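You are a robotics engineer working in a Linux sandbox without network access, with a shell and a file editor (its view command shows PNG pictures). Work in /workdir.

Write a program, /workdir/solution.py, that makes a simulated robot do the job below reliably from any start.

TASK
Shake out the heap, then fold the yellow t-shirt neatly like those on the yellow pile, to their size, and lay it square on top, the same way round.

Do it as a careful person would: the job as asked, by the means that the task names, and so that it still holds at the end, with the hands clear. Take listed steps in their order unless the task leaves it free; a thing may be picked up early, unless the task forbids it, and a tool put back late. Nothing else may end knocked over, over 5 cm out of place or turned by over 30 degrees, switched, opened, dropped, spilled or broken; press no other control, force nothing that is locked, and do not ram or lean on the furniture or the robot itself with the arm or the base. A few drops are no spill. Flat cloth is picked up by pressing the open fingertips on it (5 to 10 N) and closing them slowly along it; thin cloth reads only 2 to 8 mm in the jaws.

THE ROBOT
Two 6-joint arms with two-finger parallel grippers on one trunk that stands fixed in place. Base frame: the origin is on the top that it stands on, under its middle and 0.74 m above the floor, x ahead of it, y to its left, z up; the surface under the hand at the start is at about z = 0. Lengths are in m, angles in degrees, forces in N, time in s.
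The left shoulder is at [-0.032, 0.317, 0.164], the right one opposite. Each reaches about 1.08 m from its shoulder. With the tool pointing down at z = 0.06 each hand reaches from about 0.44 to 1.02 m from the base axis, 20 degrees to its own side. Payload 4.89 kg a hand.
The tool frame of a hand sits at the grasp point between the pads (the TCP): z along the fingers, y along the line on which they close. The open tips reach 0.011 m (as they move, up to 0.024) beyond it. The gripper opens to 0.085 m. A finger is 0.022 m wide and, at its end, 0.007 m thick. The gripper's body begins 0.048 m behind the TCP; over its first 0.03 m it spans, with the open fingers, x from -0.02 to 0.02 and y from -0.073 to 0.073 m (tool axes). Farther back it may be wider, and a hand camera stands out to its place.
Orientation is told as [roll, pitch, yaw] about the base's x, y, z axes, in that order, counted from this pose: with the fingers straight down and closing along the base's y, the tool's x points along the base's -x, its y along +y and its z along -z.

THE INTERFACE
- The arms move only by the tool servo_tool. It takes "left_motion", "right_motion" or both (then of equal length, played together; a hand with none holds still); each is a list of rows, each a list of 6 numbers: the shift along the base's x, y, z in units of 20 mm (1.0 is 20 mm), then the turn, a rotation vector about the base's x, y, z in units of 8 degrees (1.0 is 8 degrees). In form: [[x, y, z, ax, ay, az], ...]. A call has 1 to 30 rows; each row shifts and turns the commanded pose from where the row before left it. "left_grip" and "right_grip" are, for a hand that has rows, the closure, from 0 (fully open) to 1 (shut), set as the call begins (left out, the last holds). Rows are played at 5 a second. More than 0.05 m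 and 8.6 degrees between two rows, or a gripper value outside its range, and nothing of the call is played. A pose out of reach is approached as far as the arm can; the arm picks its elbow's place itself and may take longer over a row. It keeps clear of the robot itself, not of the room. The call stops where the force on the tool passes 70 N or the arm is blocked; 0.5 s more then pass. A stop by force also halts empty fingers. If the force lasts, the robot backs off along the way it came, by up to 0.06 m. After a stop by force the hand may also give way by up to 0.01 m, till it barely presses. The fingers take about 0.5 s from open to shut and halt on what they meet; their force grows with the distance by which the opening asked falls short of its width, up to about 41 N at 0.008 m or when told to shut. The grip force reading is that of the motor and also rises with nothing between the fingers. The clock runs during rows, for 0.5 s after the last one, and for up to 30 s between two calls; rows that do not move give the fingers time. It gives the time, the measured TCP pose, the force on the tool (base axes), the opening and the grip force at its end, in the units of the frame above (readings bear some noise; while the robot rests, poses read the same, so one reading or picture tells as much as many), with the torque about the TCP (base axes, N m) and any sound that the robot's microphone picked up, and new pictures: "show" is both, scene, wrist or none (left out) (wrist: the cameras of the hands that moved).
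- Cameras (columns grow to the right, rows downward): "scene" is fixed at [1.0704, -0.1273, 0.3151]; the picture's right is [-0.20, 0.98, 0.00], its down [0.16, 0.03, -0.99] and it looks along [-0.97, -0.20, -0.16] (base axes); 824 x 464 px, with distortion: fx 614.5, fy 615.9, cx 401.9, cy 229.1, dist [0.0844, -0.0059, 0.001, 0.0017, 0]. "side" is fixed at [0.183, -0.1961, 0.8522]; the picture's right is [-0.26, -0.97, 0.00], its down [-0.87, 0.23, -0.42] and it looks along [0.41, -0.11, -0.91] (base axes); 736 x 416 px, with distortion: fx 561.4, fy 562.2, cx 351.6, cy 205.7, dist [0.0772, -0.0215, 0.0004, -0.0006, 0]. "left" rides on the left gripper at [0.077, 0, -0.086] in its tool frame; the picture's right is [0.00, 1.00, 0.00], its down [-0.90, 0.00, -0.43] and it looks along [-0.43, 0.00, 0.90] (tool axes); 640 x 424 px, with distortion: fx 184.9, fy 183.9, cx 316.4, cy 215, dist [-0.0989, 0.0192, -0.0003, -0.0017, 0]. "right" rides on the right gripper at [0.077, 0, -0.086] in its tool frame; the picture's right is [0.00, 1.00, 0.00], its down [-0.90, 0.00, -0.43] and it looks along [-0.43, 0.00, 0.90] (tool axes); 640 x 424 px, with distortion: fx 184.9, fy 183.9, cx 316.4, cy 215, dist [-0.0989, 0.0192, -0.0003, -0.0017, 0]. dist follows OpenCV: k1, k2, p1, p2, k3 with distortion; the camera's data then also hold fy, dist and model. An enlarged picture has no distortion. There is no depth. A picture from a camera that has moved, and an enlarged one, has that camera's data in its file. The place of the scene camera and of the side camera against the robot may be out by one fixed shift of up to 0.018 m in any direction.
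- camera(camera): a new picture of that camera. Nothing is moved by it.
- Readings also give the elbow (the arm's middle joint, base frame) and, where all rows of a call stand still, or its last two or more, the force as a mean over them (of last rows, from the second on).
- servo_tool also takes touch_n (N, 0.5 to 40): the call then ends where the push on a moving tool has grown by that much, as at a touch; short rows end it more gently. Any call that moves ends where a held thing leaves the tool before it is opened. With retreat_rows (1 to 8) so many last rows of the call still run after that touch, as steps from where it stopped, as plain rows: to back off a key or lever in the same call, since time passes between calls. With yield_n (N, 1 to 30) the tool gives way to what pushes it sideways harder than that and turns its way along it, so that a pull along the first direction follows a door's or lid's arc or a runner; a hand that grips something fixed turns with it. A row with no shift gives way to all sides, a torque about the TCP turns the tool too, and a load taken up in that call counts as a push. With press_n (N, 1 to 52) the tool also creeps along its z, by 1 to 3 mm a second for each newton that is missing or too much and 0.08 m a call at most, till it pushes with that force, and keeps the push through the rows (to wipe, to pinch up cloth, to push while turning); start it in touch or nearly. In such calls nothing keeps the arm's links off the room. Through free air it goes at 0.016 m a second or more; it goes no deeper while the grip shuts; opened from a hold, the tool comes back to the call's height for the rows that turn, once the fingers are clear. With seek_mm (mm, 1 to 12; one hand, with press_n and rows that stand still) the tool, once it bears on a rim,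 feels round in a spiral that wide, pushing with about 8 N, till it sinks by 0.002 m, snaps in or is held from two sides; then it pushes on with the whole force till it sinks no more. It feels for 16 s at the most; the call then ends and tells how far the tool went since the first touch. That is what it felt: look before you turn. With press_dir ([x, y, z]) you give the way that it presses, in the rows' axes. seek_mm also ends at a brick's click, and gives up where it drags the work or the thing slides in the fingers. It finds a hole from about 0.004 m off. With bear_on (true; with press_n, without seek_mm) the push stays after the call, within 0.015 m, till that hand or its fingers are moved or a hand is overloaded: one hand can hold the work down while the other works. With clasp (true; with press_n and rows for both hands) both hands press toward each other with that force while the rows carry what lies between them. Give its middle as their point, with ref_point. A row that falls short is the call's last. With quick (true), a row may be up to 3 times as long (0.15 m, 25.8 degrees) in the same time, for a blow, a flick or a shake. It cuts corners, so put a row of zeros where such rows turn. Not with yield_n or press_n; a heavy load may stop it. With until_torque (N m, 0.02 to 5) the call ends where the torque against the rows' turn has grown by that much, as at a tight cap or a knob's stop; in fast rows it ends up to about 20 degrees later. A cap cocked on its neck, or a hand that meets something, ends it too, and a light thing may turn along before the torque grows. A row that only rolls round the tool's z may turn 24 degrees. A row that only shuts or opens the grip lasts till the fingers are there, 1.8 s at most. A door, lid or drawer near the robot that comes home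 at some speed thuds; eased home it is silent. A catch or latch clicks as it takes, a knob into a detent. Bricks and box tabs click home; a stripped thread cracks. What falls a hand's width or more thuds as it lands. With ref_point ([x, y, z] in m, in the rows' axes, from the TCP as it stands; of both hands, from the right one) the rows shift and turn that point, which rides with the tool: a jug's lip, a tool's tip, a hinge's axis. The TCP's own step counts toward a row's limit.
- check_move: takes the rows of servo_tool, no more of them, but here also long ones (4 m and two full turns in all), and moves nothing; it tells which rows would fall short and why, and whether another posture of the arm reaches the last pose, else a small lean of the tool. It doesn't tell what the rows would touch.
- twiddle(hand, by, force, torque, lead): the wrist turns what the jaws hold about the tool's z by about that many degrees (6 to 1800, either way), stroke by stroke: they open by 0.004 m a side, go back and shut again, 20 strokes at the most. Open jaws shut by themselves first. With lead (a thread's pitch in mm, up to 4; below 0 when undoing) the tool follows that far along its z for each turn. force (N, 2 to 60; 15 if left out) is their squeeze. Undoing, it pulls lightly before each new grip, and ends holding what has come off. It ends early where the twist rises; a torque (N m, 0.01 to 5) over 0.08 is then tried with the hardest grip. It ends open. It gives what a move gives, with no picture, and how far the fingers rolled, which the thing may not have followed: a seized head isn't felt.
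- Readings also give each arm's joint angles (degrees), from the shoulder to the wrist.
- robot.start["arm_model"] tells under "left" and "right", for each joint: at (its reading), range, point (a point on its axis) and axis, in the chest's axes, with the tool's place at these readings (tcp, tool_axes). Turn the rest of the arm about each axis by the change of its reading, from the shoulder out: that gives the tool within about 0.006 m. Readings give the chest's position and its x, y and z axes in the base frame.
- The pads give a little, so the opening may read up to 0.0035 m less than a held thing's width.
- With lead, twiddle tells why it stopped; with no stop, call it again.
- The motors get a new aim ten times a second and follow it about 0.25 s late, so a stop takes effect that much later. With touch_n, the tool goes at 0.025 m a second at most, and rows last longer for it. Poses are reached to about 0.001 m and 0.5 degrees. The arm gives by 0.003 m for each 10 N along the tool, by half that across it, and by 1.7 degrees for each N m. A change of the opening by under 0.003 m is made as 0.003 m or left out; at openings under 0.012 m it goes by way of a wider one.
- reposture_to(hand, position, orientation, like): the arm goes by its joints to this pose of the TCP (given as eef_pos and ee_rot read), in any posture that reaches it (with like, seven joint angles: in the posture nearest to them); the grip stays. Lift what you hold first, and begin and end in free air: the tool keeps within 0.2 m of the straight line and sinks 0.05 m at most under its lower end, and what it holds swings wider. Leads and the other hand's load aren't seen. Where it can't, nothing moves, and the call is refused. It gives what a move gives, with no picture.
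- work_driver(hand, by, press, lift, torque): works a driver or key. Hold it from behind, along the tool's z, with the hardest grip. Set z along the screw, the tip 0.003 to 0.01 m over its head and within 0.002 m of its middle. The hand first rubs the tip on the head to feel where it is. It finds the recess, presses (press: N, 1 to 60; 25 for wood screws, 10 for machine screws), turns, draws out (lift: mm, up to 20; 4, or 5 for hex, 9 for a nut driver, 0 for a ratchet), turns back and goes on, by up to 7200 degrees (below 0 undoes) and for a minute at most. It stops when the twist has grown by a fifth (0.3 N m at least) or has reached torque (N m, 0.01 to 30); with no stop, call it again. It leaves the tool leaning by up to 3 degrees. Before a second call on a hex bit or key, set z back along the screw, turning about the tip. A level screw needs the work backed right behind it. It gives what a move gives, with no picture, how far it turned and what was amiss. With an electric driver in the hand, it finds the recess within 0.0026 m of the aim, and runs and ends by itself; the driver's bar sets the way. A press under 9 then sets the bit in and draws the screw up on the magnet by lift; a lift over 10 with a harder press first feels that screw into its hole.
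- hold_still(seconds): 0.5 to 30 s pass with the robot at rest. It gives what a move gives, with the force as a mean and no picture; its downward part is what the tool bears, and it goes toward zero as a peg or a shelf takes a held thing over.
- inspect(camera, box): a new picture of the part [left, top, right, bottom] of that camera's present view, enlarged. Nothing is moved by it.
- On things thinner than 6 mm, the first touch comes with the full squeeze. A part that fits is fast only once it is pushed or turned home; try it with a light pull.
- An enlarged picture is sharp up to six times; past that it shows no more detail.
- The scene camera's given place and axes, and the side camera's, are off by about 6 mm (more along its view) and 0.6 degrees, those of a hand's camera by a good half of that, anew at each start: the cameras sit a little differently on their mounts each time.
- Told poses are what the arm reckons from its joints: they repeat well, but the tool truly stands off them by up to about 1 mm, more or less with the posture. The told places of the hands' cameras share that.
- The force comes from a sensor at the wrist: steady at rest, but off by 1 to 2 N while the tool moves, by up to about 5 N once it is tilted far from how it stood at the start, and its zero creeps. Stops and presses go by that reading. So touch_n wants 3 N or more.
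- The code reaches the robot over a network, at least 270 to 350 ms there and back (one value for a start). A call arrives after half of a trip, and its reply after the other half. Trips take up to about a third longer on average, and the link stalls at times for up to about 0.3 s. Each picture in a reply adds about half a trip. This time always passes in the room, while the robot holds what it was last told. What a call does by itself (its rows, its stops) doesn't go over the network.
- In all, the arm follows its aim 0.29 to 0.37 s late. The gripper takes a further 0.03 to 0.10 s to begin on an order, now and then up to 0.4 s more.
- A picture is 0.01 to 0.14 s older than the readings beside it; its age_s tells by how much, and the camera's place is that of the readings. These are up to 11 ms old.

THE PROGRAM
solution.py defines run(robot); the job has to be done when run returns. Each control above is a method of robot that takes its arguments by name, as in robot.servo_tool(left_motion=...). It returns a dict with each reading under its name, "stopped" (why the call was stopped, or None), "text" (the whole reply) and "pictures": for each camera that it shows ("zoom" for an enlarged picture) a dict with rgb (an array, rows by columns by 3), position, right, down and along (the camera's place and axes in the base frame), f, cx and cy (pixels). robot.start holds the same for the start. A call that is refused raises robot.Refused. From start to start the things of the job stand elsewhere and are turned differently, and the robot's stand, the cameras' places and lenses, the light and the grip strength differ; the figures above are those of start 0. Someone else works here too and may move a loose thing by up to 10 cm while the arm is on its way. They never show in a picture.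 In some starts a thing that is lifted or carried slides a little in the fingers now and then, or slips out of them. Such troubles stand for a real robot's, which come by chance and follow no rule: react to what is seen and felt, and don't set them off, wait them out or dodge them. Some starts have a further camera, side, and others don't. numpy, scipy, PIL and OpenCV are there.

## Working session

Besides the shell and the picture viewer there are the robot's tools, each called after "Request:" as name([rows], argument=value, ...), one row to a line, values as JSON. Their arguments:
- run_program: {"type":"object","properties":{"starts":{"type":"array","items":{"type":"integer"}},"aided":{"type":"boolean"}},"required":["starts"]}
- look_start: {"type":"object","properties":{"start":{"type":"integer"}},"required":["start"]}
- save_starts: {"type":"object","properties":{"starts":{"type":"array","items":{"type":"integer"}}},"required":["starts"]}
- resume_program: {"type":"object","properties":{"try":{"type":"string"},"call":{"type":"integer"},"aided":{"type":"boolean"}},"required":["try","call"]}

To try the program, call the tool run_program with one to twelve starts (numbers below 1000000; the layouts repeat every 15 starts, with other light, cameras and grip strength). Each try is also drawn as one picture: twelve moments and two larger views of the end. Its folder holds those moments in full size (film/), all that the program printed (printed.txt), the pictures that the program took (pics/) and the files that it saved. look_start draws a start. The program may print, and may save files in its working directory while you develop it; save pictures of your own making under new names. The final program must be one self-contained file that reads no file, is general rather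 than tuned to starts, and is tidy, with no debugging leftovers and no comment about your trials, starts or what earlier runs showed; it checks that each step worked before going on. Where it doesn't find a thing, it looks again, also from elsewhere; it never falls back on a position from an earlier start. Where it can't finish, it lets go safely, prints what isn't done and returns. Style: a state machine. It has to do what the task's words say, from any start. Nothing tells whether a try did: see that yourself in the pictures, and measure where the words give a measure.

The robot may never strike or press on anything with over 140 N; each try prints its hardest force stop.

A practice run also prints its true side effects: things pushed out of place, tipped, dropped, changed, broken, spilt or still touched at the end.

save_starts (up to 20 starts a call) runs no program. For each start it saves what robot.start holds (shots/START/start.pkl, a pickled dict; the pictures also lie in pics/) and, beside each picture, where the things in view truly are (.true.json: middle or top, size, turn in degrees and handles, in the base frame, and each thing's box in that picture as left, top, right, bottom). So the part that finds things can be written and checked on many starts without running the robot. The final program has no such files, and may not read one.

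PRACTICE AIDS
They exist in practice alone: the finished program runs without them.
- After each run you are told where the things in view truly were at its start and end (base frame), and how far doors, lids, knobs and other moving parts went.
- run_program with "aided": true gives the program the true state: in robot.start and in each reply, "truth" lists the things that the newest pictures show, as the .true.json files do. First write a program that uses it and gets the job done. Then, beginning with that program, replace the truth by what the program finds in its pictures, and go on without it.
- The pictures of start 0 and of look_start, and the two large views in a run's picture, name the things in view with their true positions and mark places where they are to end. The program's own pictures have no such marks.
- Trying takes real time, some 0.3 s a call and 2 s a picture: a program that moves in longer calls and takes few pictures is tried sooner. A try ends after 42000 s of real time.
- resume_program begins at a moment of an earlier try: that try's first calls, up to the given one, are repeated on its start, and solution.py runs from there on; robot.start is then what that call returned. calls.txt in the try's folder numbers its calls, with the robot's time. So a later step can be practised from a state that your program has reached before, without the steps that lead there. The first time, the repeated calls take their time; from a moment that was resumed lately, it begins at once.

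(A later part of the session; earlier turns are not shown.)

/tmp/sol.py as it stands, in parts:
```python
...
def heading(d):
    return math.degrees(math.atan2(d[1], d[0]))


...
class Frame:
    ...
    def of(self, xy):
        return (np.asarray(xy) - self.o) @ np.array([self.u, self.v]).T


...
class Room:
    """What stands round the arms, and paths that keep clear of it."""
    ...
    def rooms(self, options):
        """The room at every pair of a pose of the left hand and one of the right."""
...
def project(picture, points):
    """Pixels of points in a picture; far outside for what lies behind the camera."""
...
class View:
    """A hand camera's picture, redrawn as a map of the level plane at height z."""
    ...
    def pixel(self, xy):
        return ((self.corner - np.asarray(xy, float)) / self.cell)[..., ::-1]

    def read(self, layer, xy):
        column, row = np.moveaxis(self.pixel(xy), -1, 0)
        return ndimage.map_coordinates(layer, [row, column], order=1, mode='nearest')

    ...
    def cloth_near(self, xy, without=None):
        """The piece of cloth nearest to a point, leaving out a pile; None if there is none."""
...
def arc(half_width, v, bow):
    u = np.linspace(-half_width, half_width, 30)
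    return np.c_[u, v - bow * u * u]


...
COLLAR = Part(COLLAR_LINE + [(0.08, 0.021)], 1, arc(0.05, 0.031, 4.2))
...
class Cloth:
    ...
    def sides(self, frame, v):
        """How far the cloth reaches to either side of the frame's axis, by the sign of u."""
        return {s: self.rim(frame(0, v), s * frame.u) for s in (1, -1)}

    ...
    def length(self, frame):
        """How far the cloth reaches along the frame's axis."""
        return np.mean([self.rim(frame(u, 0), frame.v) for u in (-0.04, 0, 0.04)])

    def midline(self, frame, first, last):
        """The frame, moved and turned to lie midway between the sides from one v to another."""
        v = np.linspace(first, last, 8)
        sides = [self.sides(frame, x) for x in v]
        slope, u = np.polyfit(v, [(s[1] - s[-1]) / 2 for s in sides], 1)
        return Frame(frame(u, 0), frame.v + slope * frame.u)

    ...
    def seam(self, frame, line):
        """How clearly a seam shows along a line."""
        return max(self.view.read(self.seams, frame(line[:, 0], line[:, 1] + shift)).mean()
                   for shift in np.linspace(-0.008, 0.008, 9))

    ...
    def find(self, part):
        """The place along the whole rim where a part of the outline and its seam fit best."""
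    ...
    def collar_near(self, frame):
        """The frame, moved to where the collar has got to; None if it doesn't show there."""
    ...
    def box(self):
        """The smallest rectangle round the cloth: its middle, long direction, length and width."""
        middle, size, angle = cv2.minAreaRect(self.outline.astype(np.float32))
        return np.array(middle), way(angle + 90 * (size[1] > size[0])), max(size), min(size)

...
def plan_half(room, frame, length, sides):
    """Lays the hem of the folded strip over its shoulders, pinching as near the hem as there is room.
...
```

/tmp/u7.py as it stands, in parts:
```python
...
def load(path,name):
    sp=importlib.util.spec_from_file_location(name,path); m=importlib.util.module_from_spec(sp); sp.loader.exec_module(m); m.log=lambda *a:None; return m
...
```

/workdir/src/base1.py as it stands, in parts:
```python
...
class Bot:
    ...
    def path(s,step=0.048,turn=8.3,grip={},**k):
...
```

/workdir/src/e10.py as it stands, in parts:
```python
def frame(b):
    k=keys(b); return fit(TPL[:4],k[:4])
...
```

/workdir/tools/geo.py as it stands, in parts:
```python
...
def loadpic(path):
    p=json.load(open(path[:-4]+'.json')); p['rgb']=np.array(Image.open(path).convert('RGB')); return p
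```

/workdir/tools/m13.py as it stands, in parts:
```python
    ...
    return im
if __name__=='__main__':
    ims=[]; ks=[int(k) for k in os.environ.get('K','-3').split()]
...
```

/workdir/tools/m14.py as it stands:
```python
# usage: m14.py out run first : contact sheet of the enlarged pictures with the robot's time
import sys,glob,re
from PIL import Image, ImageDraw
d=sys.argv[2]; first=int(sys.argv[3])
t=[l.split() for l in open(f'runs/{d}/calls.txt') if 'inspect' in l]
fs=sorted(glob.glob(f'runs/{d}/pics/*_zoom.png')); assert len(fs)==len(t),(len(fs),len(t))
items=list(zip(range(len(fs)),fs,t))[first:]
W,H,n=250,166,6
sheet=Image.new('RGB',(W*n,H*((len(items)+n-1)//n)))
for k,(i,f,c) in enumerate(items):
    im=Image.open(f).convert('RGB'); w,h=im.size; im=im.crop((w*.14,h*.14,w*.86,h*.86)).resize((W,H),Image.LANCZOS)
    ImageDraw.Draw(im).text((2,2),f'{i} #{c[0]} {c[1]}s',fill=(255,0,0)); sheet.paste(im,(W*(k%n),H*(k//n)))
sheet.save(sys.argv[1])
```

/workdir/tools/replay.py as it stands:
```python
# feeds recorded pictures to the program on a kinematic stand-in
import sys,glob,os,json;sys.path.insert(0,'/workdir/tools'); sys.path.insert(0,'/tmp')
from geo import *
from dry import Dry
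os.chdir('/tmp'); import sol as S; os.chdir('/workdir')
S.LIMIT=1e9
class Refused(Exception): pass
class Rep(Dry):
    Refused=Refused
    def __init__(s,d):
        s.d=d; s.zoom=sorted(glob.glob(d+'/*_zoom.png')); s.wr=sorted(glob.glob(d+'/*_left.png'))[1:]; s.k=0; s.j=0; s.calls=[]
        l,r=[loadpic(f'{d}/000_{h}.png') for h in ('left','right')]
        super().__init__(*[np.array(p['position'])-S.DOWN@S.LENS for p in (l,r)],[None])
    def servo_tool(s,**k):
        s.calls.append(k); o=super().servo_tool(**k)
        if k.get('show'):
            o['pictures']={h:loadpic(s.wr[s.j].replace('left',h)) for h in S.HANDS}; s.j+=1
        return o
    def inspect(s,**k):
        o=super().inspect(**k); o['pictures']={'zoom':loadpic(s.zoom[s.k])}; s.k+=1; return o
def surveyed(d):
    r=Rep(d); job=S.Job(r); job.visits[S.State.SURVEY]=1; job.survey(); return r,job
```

View /workdir/view/z1.png

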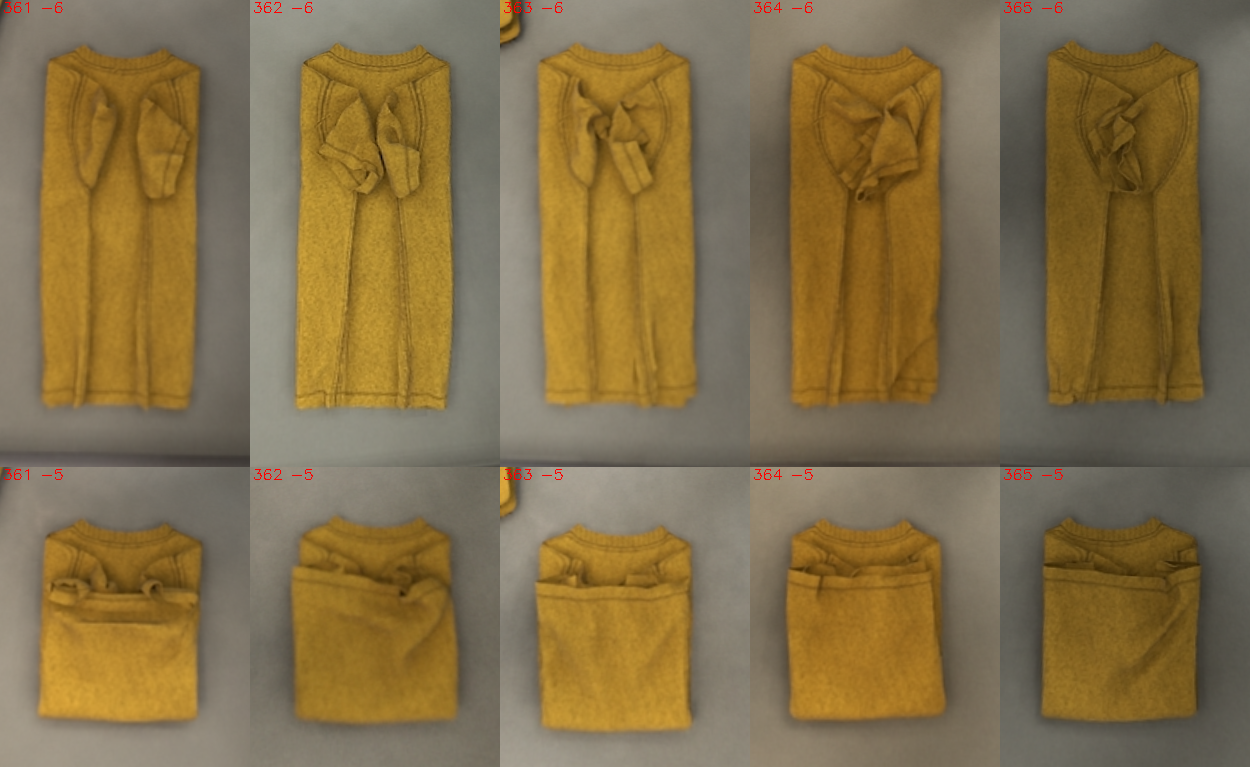

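View /workdir/view/z2.png

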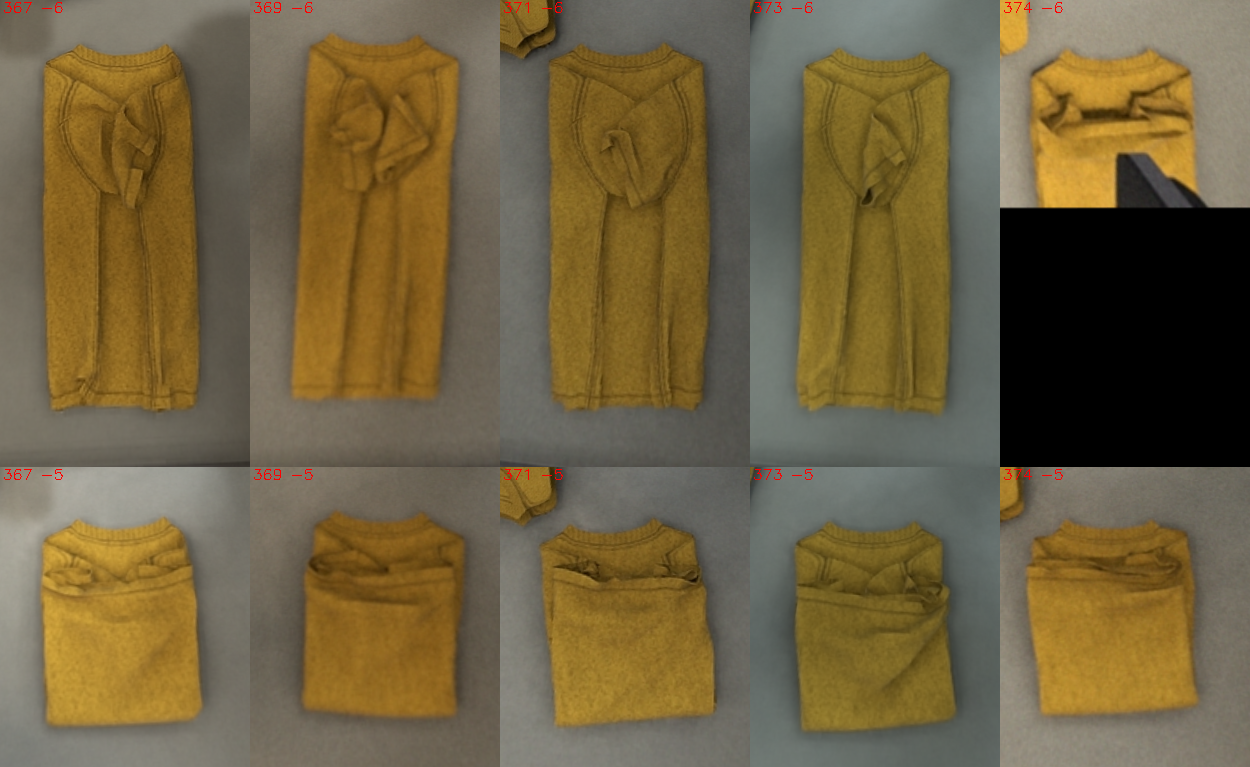

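```bash
cd /workdir; cat > /tmp/a8.py <<'EOF'
import sys; sys.path.insert(0,'/workdir/tools')
from replay import *
import pickle
R=pickle.load(open('keep/rooms.pkl','rb'))
for s,(pile,off,edges,site) in R.items():
    if s==360: continue
    fs=sorted(glob.glob(f'keep/{s}/*_zoom.png'))
    k=-6 if s!=374 else -9
    room=S.Room(); room.pile,room.edges=pile,edges
    p=loadpic(fs[k]); c=S.View(p,site(0,.2),0.004).cloth_near(site(0,.2),without=pile)
    f=c.collar_near(site)
    if not f: print(s,'none'); continue
    L=c.length(f); f=c.midline(f,0.06,L-0.03); sides=c.sides(f,L-0.03)
    plan=S.plan_half(room,f,L,sides)
    def lean(w,h):
        z=-w[h][1][:,2]; return np.degrees(np.arctan2([z[:2]@f.v,z[:2]@f.u],z[2])).round().astype(int).tolist()
    def tip(w,h): return (f.of((w[h][0]+S.TIP*w[h][1][:,2])[:2])*1000).round().astype(int).tolist()
    print(s,'L',round(L,3),'hem x',f(0,L).round(3),'wall',[round(float(e.distance),3) for e in edges if abs(S.heading(e.normal))<20],'cost',round(plan.cost,3),{k:round(v,3) for k,v in sides.items()})
    P=plan.path
    for h in S.HANDS: print('      ',h,'yaw',round(S.heading(P[0][h][1][:2,1])),[(tip(w,h),lean(w,h)) for w in (P[0],P[len(P)//2],P[-2],P[-1])])
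EOF
time python /tmp/a8.py
```

```text
361 L 0.434 hem x [0.673 0.002] wall [0.744] cost 0.01 {1: np.float64(0.09), -1: np.float64(0.09)}
       left yaw 0 [([-68, 416], [0, 0]), ([-68, 262], [-8, 0]), ([-68, 147], [-20, 0]), ([-68, 108], [-25, 0])]
       right yaw 180 [([68, 416], [0, 0]), ([68, 262], [-8, 0]), ([68, 147], [-20, 0]), ([68, 108], [-25, 0])]
362 L 0.438 hem x [ 0.653 -0.006] wall [0.744] cost 0.004 {1: np.float64(0.093), -1: np.float64(0.09)}
       left yaw -7 [([-68, 425], [0, 0]), ([-69, 261], [-7, 0]), ([-69, 137], [-20, 0]), ([-70, 96], [-25, 0])]
       right yaw 173 [([71, 425], [0, 0]), ([70, 261], [-7, 0]), ([70, 137], [-20, 0]), ([70, 96], [-25, 0])]
363 L 0.436 hem x [0.661 0.061] wall [0.744] cost 0.004 {1: np.float64(0.089), -1: np.float64(0.09)}
       left yaw 3 [([-68, 423], [0, 0]), ([-68, 261], [-7, 0]), ([-68, 140], [-20, 0]), ([-68, 99], [-25, 0])]
       right yaw -177 [([67, 423], [0, 0]), ([67, 261], [-7, 0]), ([67, 140], [-20, 0]), ([68, 99], [-25, 0])]
364 L 0.434 hem x [0.661 0.067] wall [0.74] cost 0.004 {1: np.float64(0.089), -1: np.float64(0.089)}
       left yaw 0 [([-67, 421], [0, 0]), ([-67, 258], [-7, 0]), ([-67, 136], [-20, 0]), ([-67, 95], [-25, 0])]
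       right yaw 180 [([67, 421], [0, 0]), ([67, 258], [-7, 0]), ([67, 136], [-20, 0]), ([67, 95], [-25, 0])]
365 L 0.433 hem x [0.647 0.109] wall [0.74] cost 0.004 {1: np.float64(0.09), -1: np.float64(0.094)}
       left yaw 4 [([-72, 420], [0, 0]), ([-71, 260], [-7, 0]), ([-70, 139], [-20, 0]), ([-70, 99], [-25, 0])]
       right yaw -176 [([68, 420], [0, 0]), ([69, 260], [-7, 0]), ([70, 139], [-20, 0]), ([70, 99], [-25, 0])]
367 L 0.439 hem x [0.565 0.048] wall [0.64] cost 0.005 {1: np.float64(0.091), -1: np.float64(0.09)}
       left yaw -1 [([-68, 426], [0, 0]), ([-68, 262], [-7, 0]), ([-68, 118], [-22, 0]), ([-68, 97], [-25, 0])]
       right yaw 179 [([69, 426], [0, 0]), ([69, 262], [-7, 0]), ([69, 118], [-22, 0]), ([68, 97], [-25, 0])]
369 L 0.44 hem x [0.643 0.049] wall [0.736] cost 0.004 {1: np.float64(0.09), -1: np.float64(0.088)}
       left yaw -6 [([-66, 427], [0, 0]), ([-66, 263], [-7, 0]), ([-67, 139], [-20, 0]), ([-67, 98], [-25, 0])]
       right yaw 174 [([68, 427], [0, 0]), ([67, 263], [-7, 0]), ([67, 139], [-20, 0]), ([67, 98], [-25, 0])]
371 L 0.439 hem x [0.653 0.06 ] wall [0.74] cost 0.004 {1: np.float64(0.092), -1: np.float64(0.089)}
       left yaw 7 [([-67, 426], [0, 0]), ([-68, 260], [-7, 0]), ([-68, 136], [-20, 0]), ([-69, 95], [-25, 0])]
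       right yaw -173 [([70, 426], [0, 0]), ([69, 260], [-7, 0]), ([69, 136], [-20, 0]), ([68, 95], [-25, 0])]
373 L 0.431 hem x [0.655 0.084] wall [0.74] cost 0.004 {1: np.float64(0.092), -1: np.float64(0.087)}
       left yaw 4 [([-65, 418], [0, 0]), ([-66, 260], [-7, 0]), ([-67, 142], [-20, 0]), ([-68, 103], [-25, 0])]
       right yaw -176 [([70, 418], [0, 0]), ([69, 260], [-7, 0]), ([68, 142], [-20, 0]), ([68, 103], [-25, 0])]
374 L 0.437 hem x [0.657 0.056] wall [0.74] cost 0.006 {1: np.float64(0.123), -1: np.float64(0.129)}
       left yaw 176 [([-107, 424], [0, 0]), ([-105, 260], [-7, 0]), ([-104, 117], [-22, 0]), ([-104, 96], [-10, 0])]
       right yaw 176 [([101, 424], [0, 0]), ([103, 260], [-7, 0]), ([104, 117], [-22, 0]), ([104, 96], [-25, 0])]
real	0m3.084s
user	0m2.936s
sys	0m0.261s
```

```bash
cd /workdir; python tools/m14.py view/z1.png 031_start375 9; python tools/m14.py view/z2.png 031_start360 9; cat runs/031_start360/printed.txt
```

```text
SPREAD: the left arm fell short
The shirt is folded and lies on the pile.
```

View /workdir/view/z1.png

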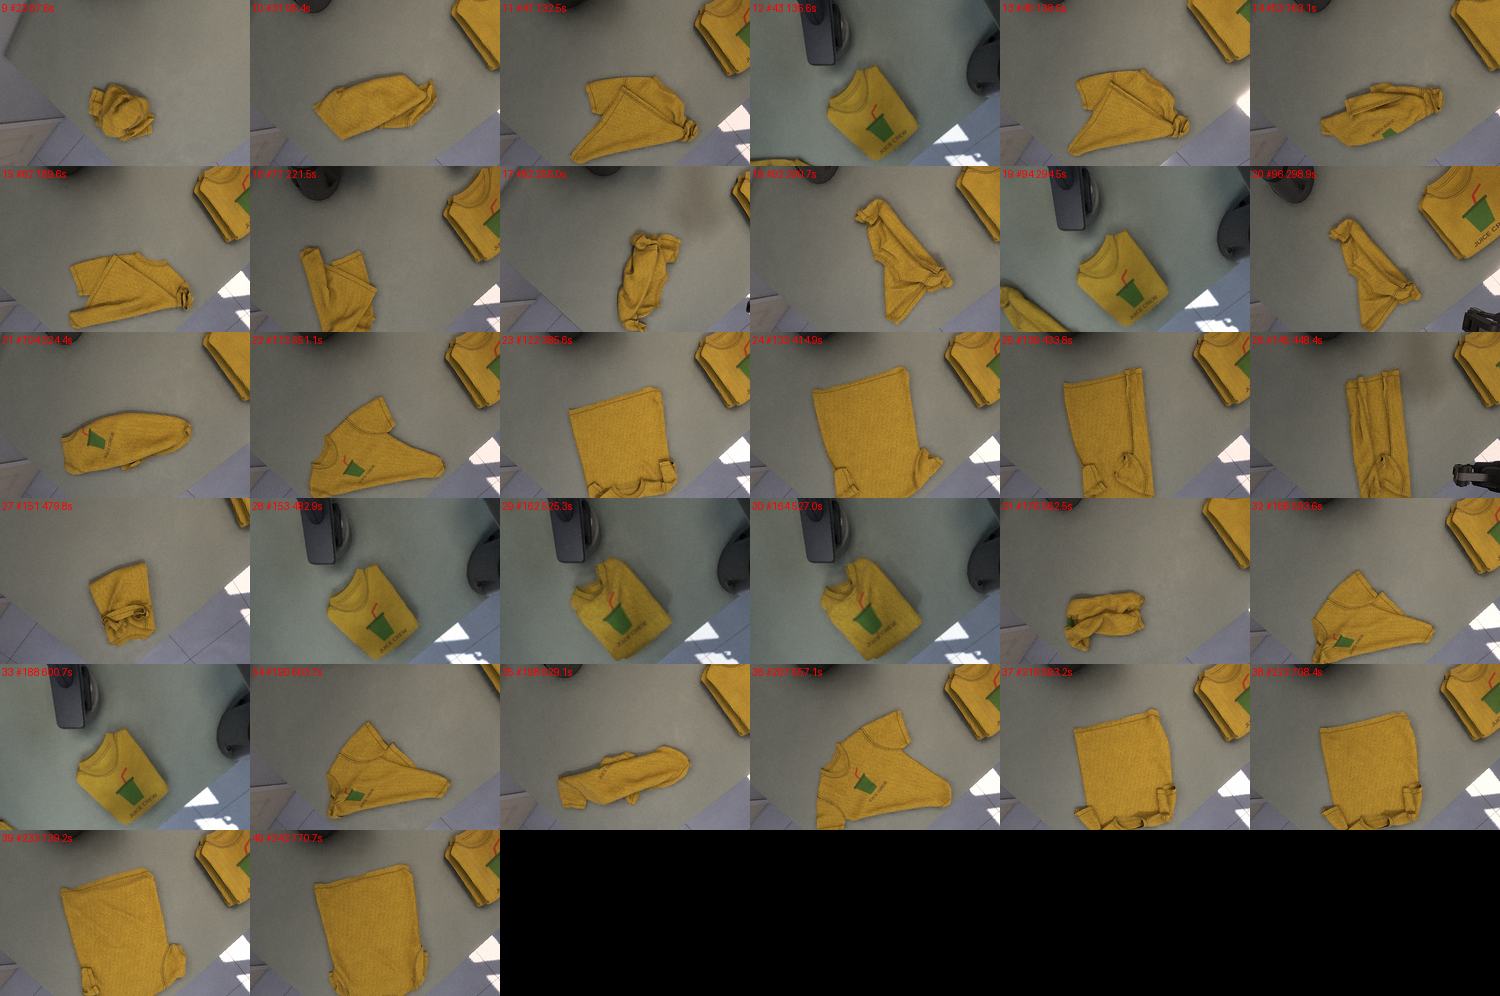

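View /workdir/view/z2.png

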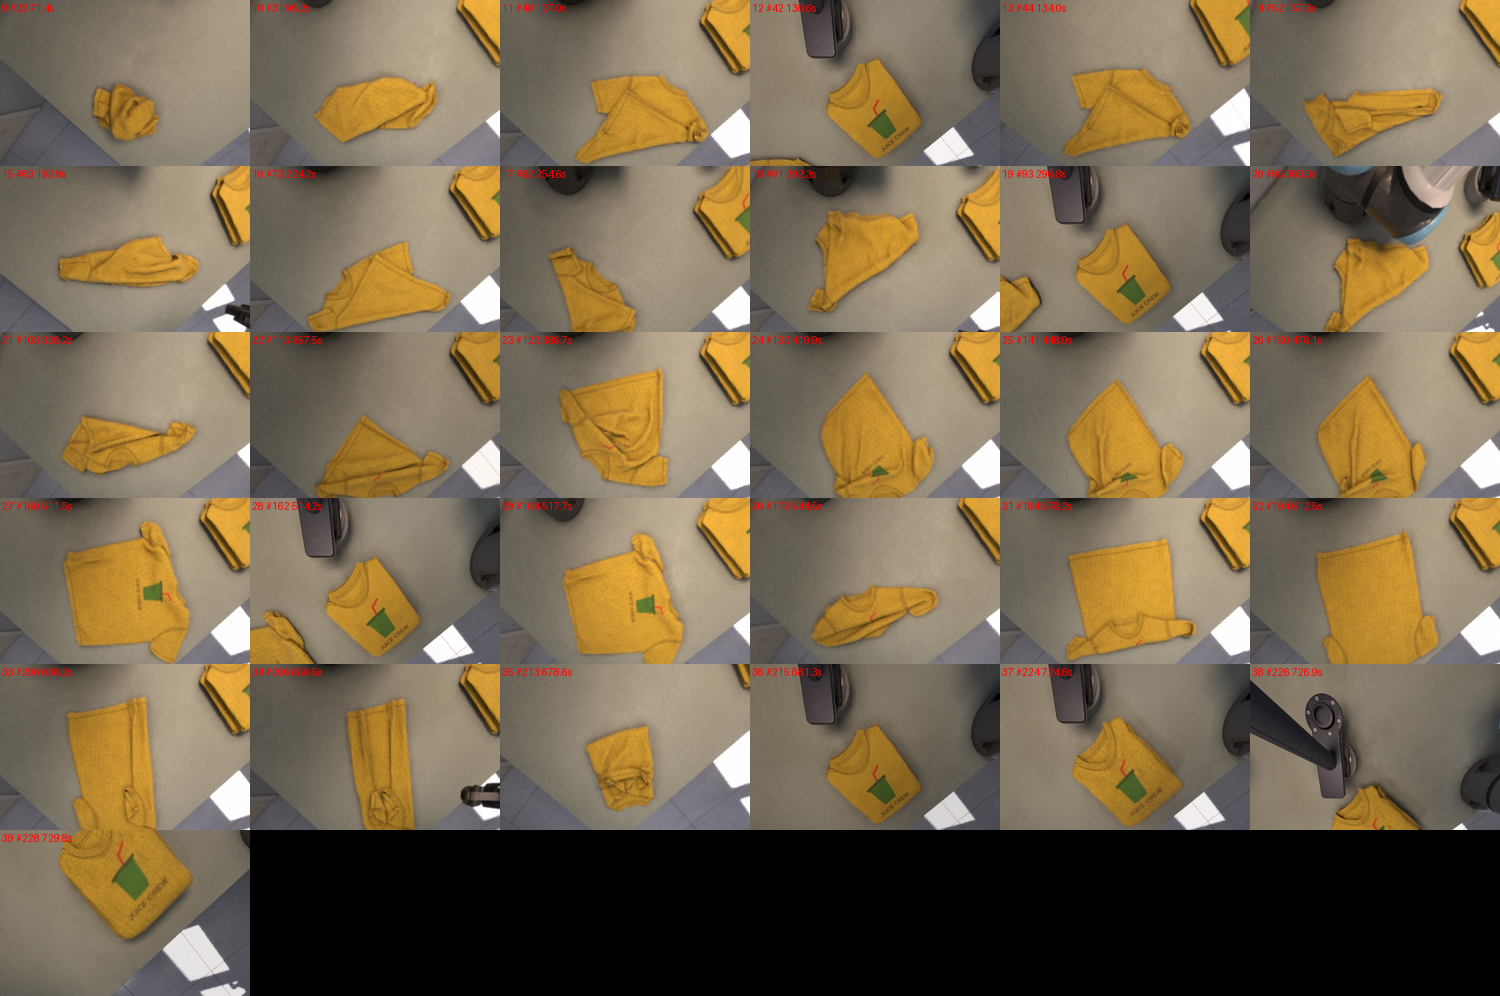

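```bash
cd /workdir; cat > /tmp/a9.py <<'EOF'
import sys; sys.path.insert(0,'/workdir/tools')
from replay import *
import pickle
R=pickle.load(open('keep/rooms.pkl','rb'))
if 375 not in R:
    r,job=surveyed('keep/375'); R[375]=(job.room.pile,job.arms.offsets,job.room.edges,job.site); pickle.dump(R,open('keep/rooms.pkl','wb'))
def show(s,k):
    pile,off,edges,site=R[s]
    fs=sorted(glob.glob(f'keep/{s}/*_zoom.png')); p=loadpic(fs[k])
    view=S.View(p,site(0,.215),0.004); c=view.cloth_near(site(0,.215),without=pile)
    hem,neck=c.find(S.HEM),c.find(S.NECK)
    im=np.clip(view.rgb,0,255).astype(np.uint8).copy()
    for part,fit,hold,col in ((S.HEM,hem,S.BY_HEM,(255,0,0)),(S.NECK,neck,S.BY_SHOULDERS,(0,0,255))):
        for q in view.pixel(fit.frame(*part.points.T)): cv2.circle(im,tuple(int(x) for x in q),1,col,-1)
        if fit.misfit<hold.misfit:
            for q in view.pixel(fit.frame(np.array([1,-1])*hold.u,hold.v)): cv2.circle(im,tuple(int(x) for x in q),6,col,2)
    im=im[50:370,50:370].copy()
    cv2.putText(im,f'{s}/{k} h{hem.misfit*1000:.1f} n{neck.misfit*1000:.1f} p{c.print_shown:.2f}',(2,14),0,.5,(255,255,255),1)
    return im
def sheet(items,out,n=5):
    ims=[show(s,k) for s,k in items]
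    while len(ims)%n: ims.append(0*ims[0])
    Image.fromarray(np.vstack([np.hstack(ims[i:i+n]) for i in range(0,len(ims),n)])).save(out)
if __name__=='__main__':
    sheet([(360,k) for k in (11,16,17,18,22,23,24,25,26,27,31)]+[(375,k) for k in (11,15,16,17,18,22,32,36,37)],'view/z1.png')
EOF
python /tmp/a9.py
```

```text
(no output)
```

View /workdir/view/z1.png

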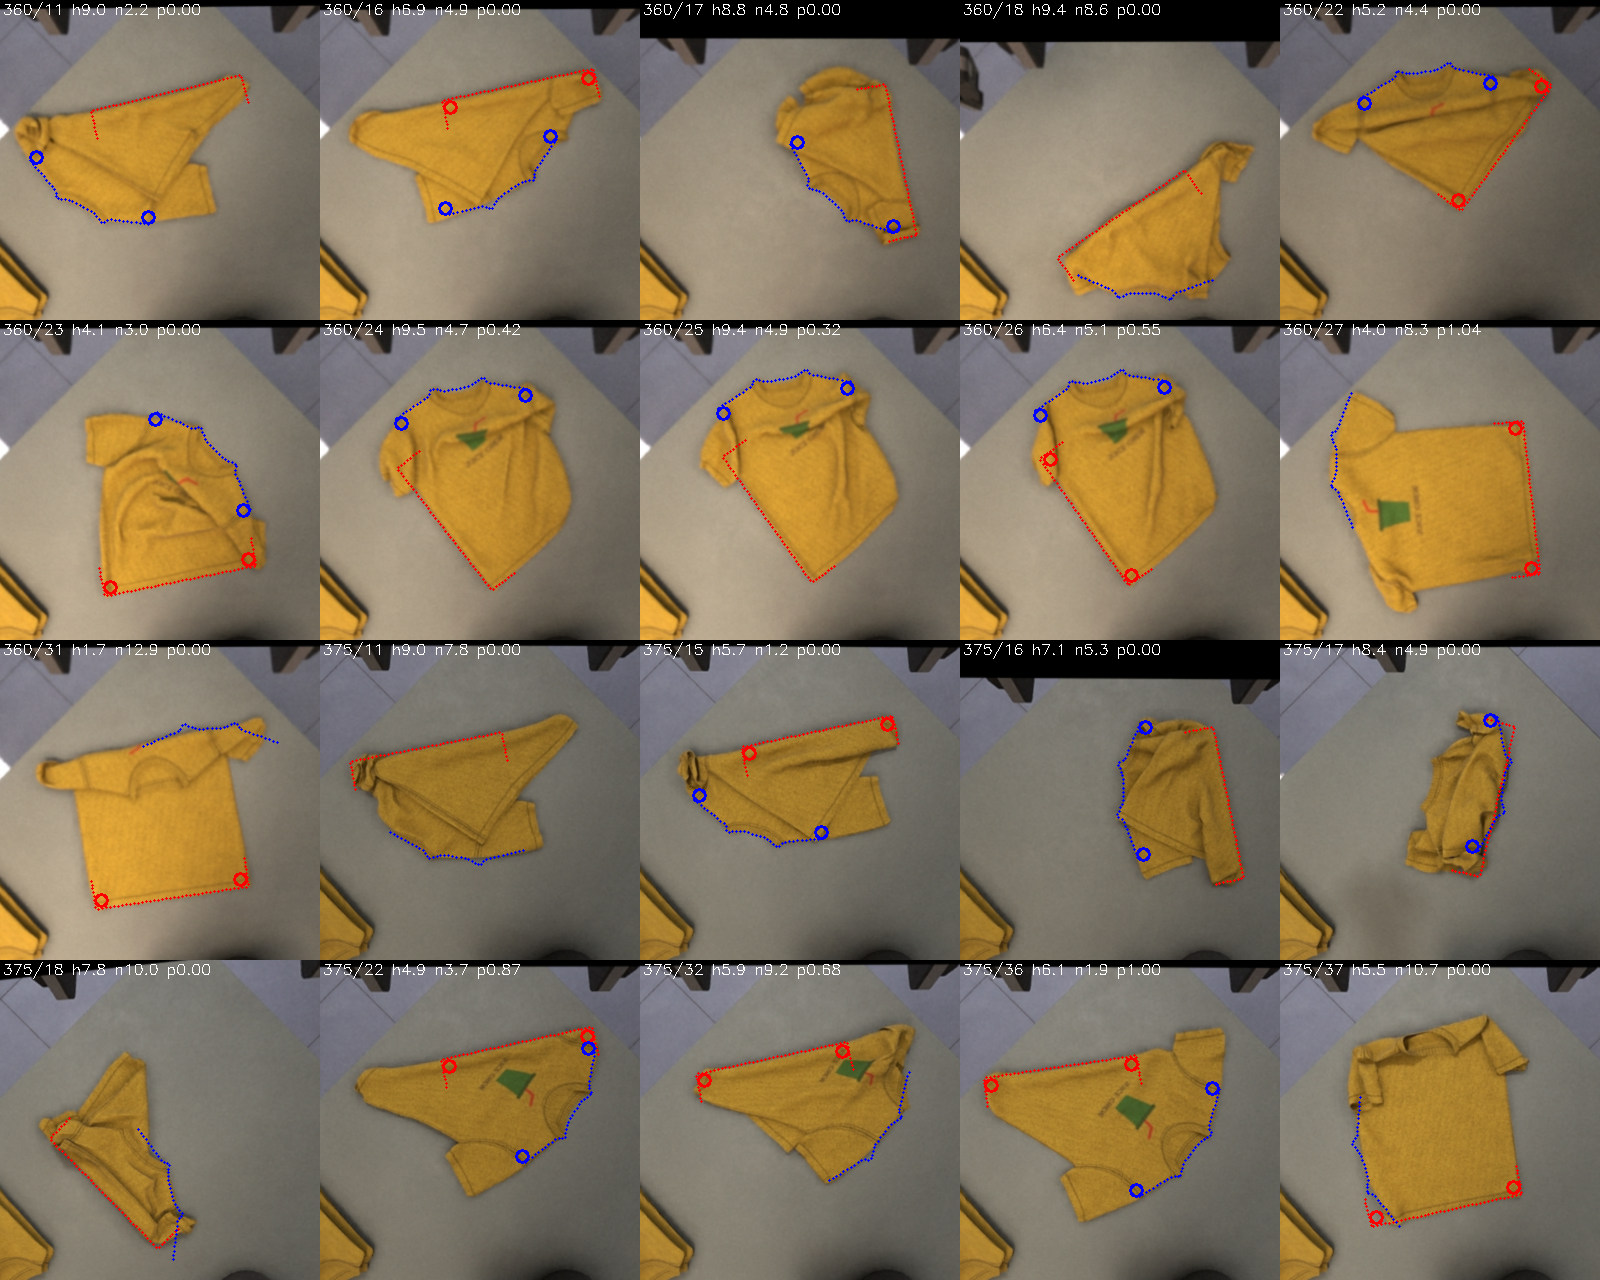

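```bash
cd /workdir; cat > /tmp/b1.py <<'EOF'
import sys; sys.path.insert(0,'/workdir/tools')
from replay import *
import pickle
R=pickle.load(open('keep/rooms.pkl','rb'))
out=[]
for s,(pile,off,edges,site) in R.items():
    fs=sorted(glob.glob(f'keep/{s}/*_zoom.png'))
    for k in range(10,len(fs)):
        p=loadpic(fs[k])
        if abs(p['position'][2]-0.54)>0.02: continue
        view=S.View(p,site(0,.215),0.004); c=view.cloth_near(site(0,.215),without=pile)
        if not c or c.box()[3]<0.21: continue
        hem,neck=c.find(S.HEM),c.find(S.NECK)
        f=neck.frame
        u,v=np.meshgrid(np.arange(0.16,-0.16,-0.002),np.arange(-0.03,0.2,0.002)); xy=f(u,v)
        im=cv2.remap(p['rgb'],S.project(p,np.dstack([xy,0*u+0.004])),None,cv2.INTER_LINEAR)
        front=c.seam(f,S.arc(0.045,0.064,13)); back=c.seam(f,S.COLLAR.seam)
        out.append(dict(s=s,k=k,hem=hem.misfit,neck=neck.misfit,front=front,back=back,shown=c.print_shown,at=f.of(c.print.mean(0)) if len(c.print) else None,im=im,frame=f))
pickle.dump(out,open('/tmp/b1.pkl','wb'))
EOF
time python /tmp/b1.py; cat > /tmp/b2.py <<'EOF'
import sys; sys.path.insert(0,'/workdir/tools')
from replay import *
import pickle
out=[o for o in pickle.load(open('/tmp/b1.pkl','rb')) if o['neck']<0.0055]
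out.sort(key=lambda o:o['front']); ims=[]
for o in out:
    im=o['im'].copy(); cv2.putText(im,f"{o['s']}/{o['k']} f{o['front']*1000:.0f} p{o['shown']:.1f}",(1,10),0,.4,(255,0,0)); ims.append(im)
n=9
while len(ims)%n: ims.append(0*ims[0])
Image.fromarray(np.vstack([np.hstack(ims[i:i+n]) for i in range(0,len(ims),n)])).save('view/z1.png')
EOF
python /tmp/b2.py
```

```text
real	0m14.346s
user	0m12.939s
sys	0m0.760s
```

View /workdir/view/z1.png

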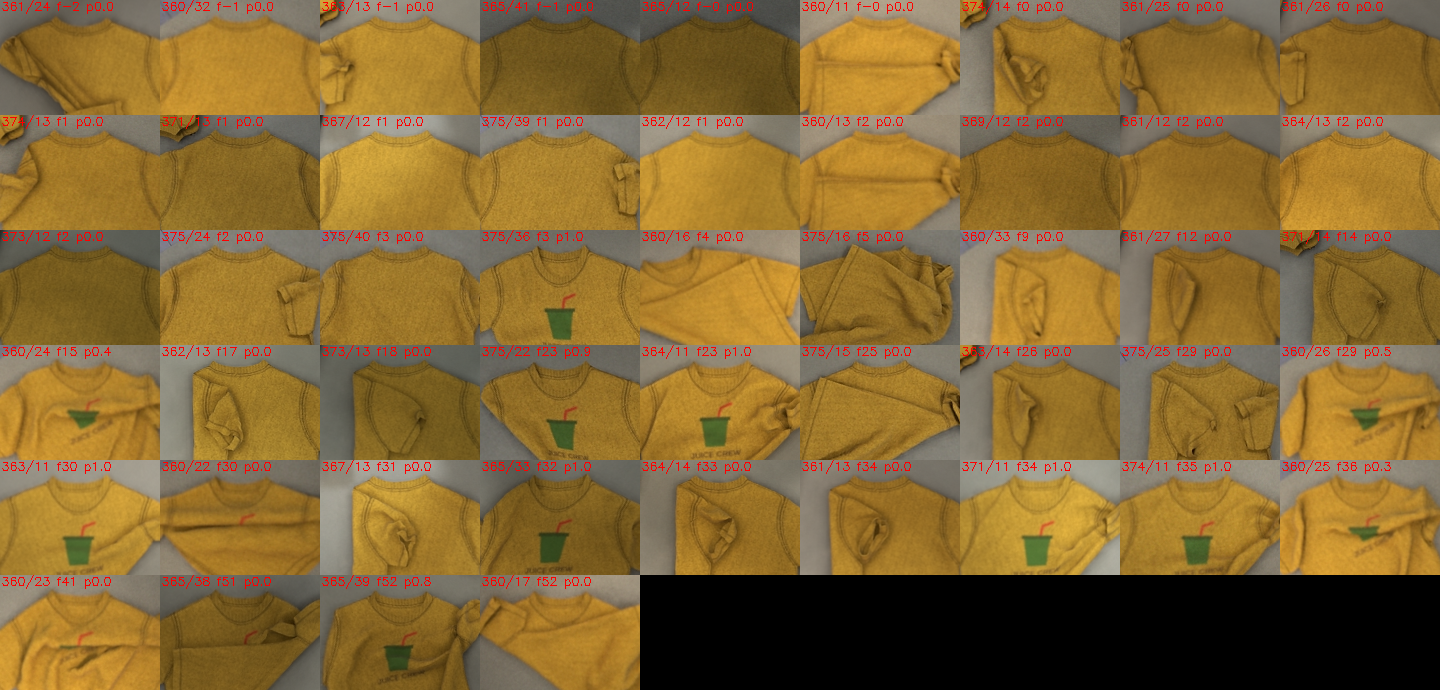

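```bash
cd /workdir; python tools/m14.py view/z2.png 031_start365 17; cat > /tmp/b3.py <<'EOF'
exec(open('/tmp/a9.py').read().split("if __name__")[0])
pile,off,edges,site=R[365]
fs=sorted(glob.glob('keep/365/*_zoom.png'))
ks=[k for k in range(17,len(fs)-7) if abs(json.load(open(fs[k][:-4]+'.json'))['position'][2]-0.54)<0.02]
print(ks); sheet([(365,k) for k in ks],'view/z1.png')
EOF
python /tmp/b3.py
```

```text
[19, 20, 22, 24, 25, 26, 27, 28, 30, 31, 32, 33, 34, 36, 37, 38, 39, 40, 41]
```

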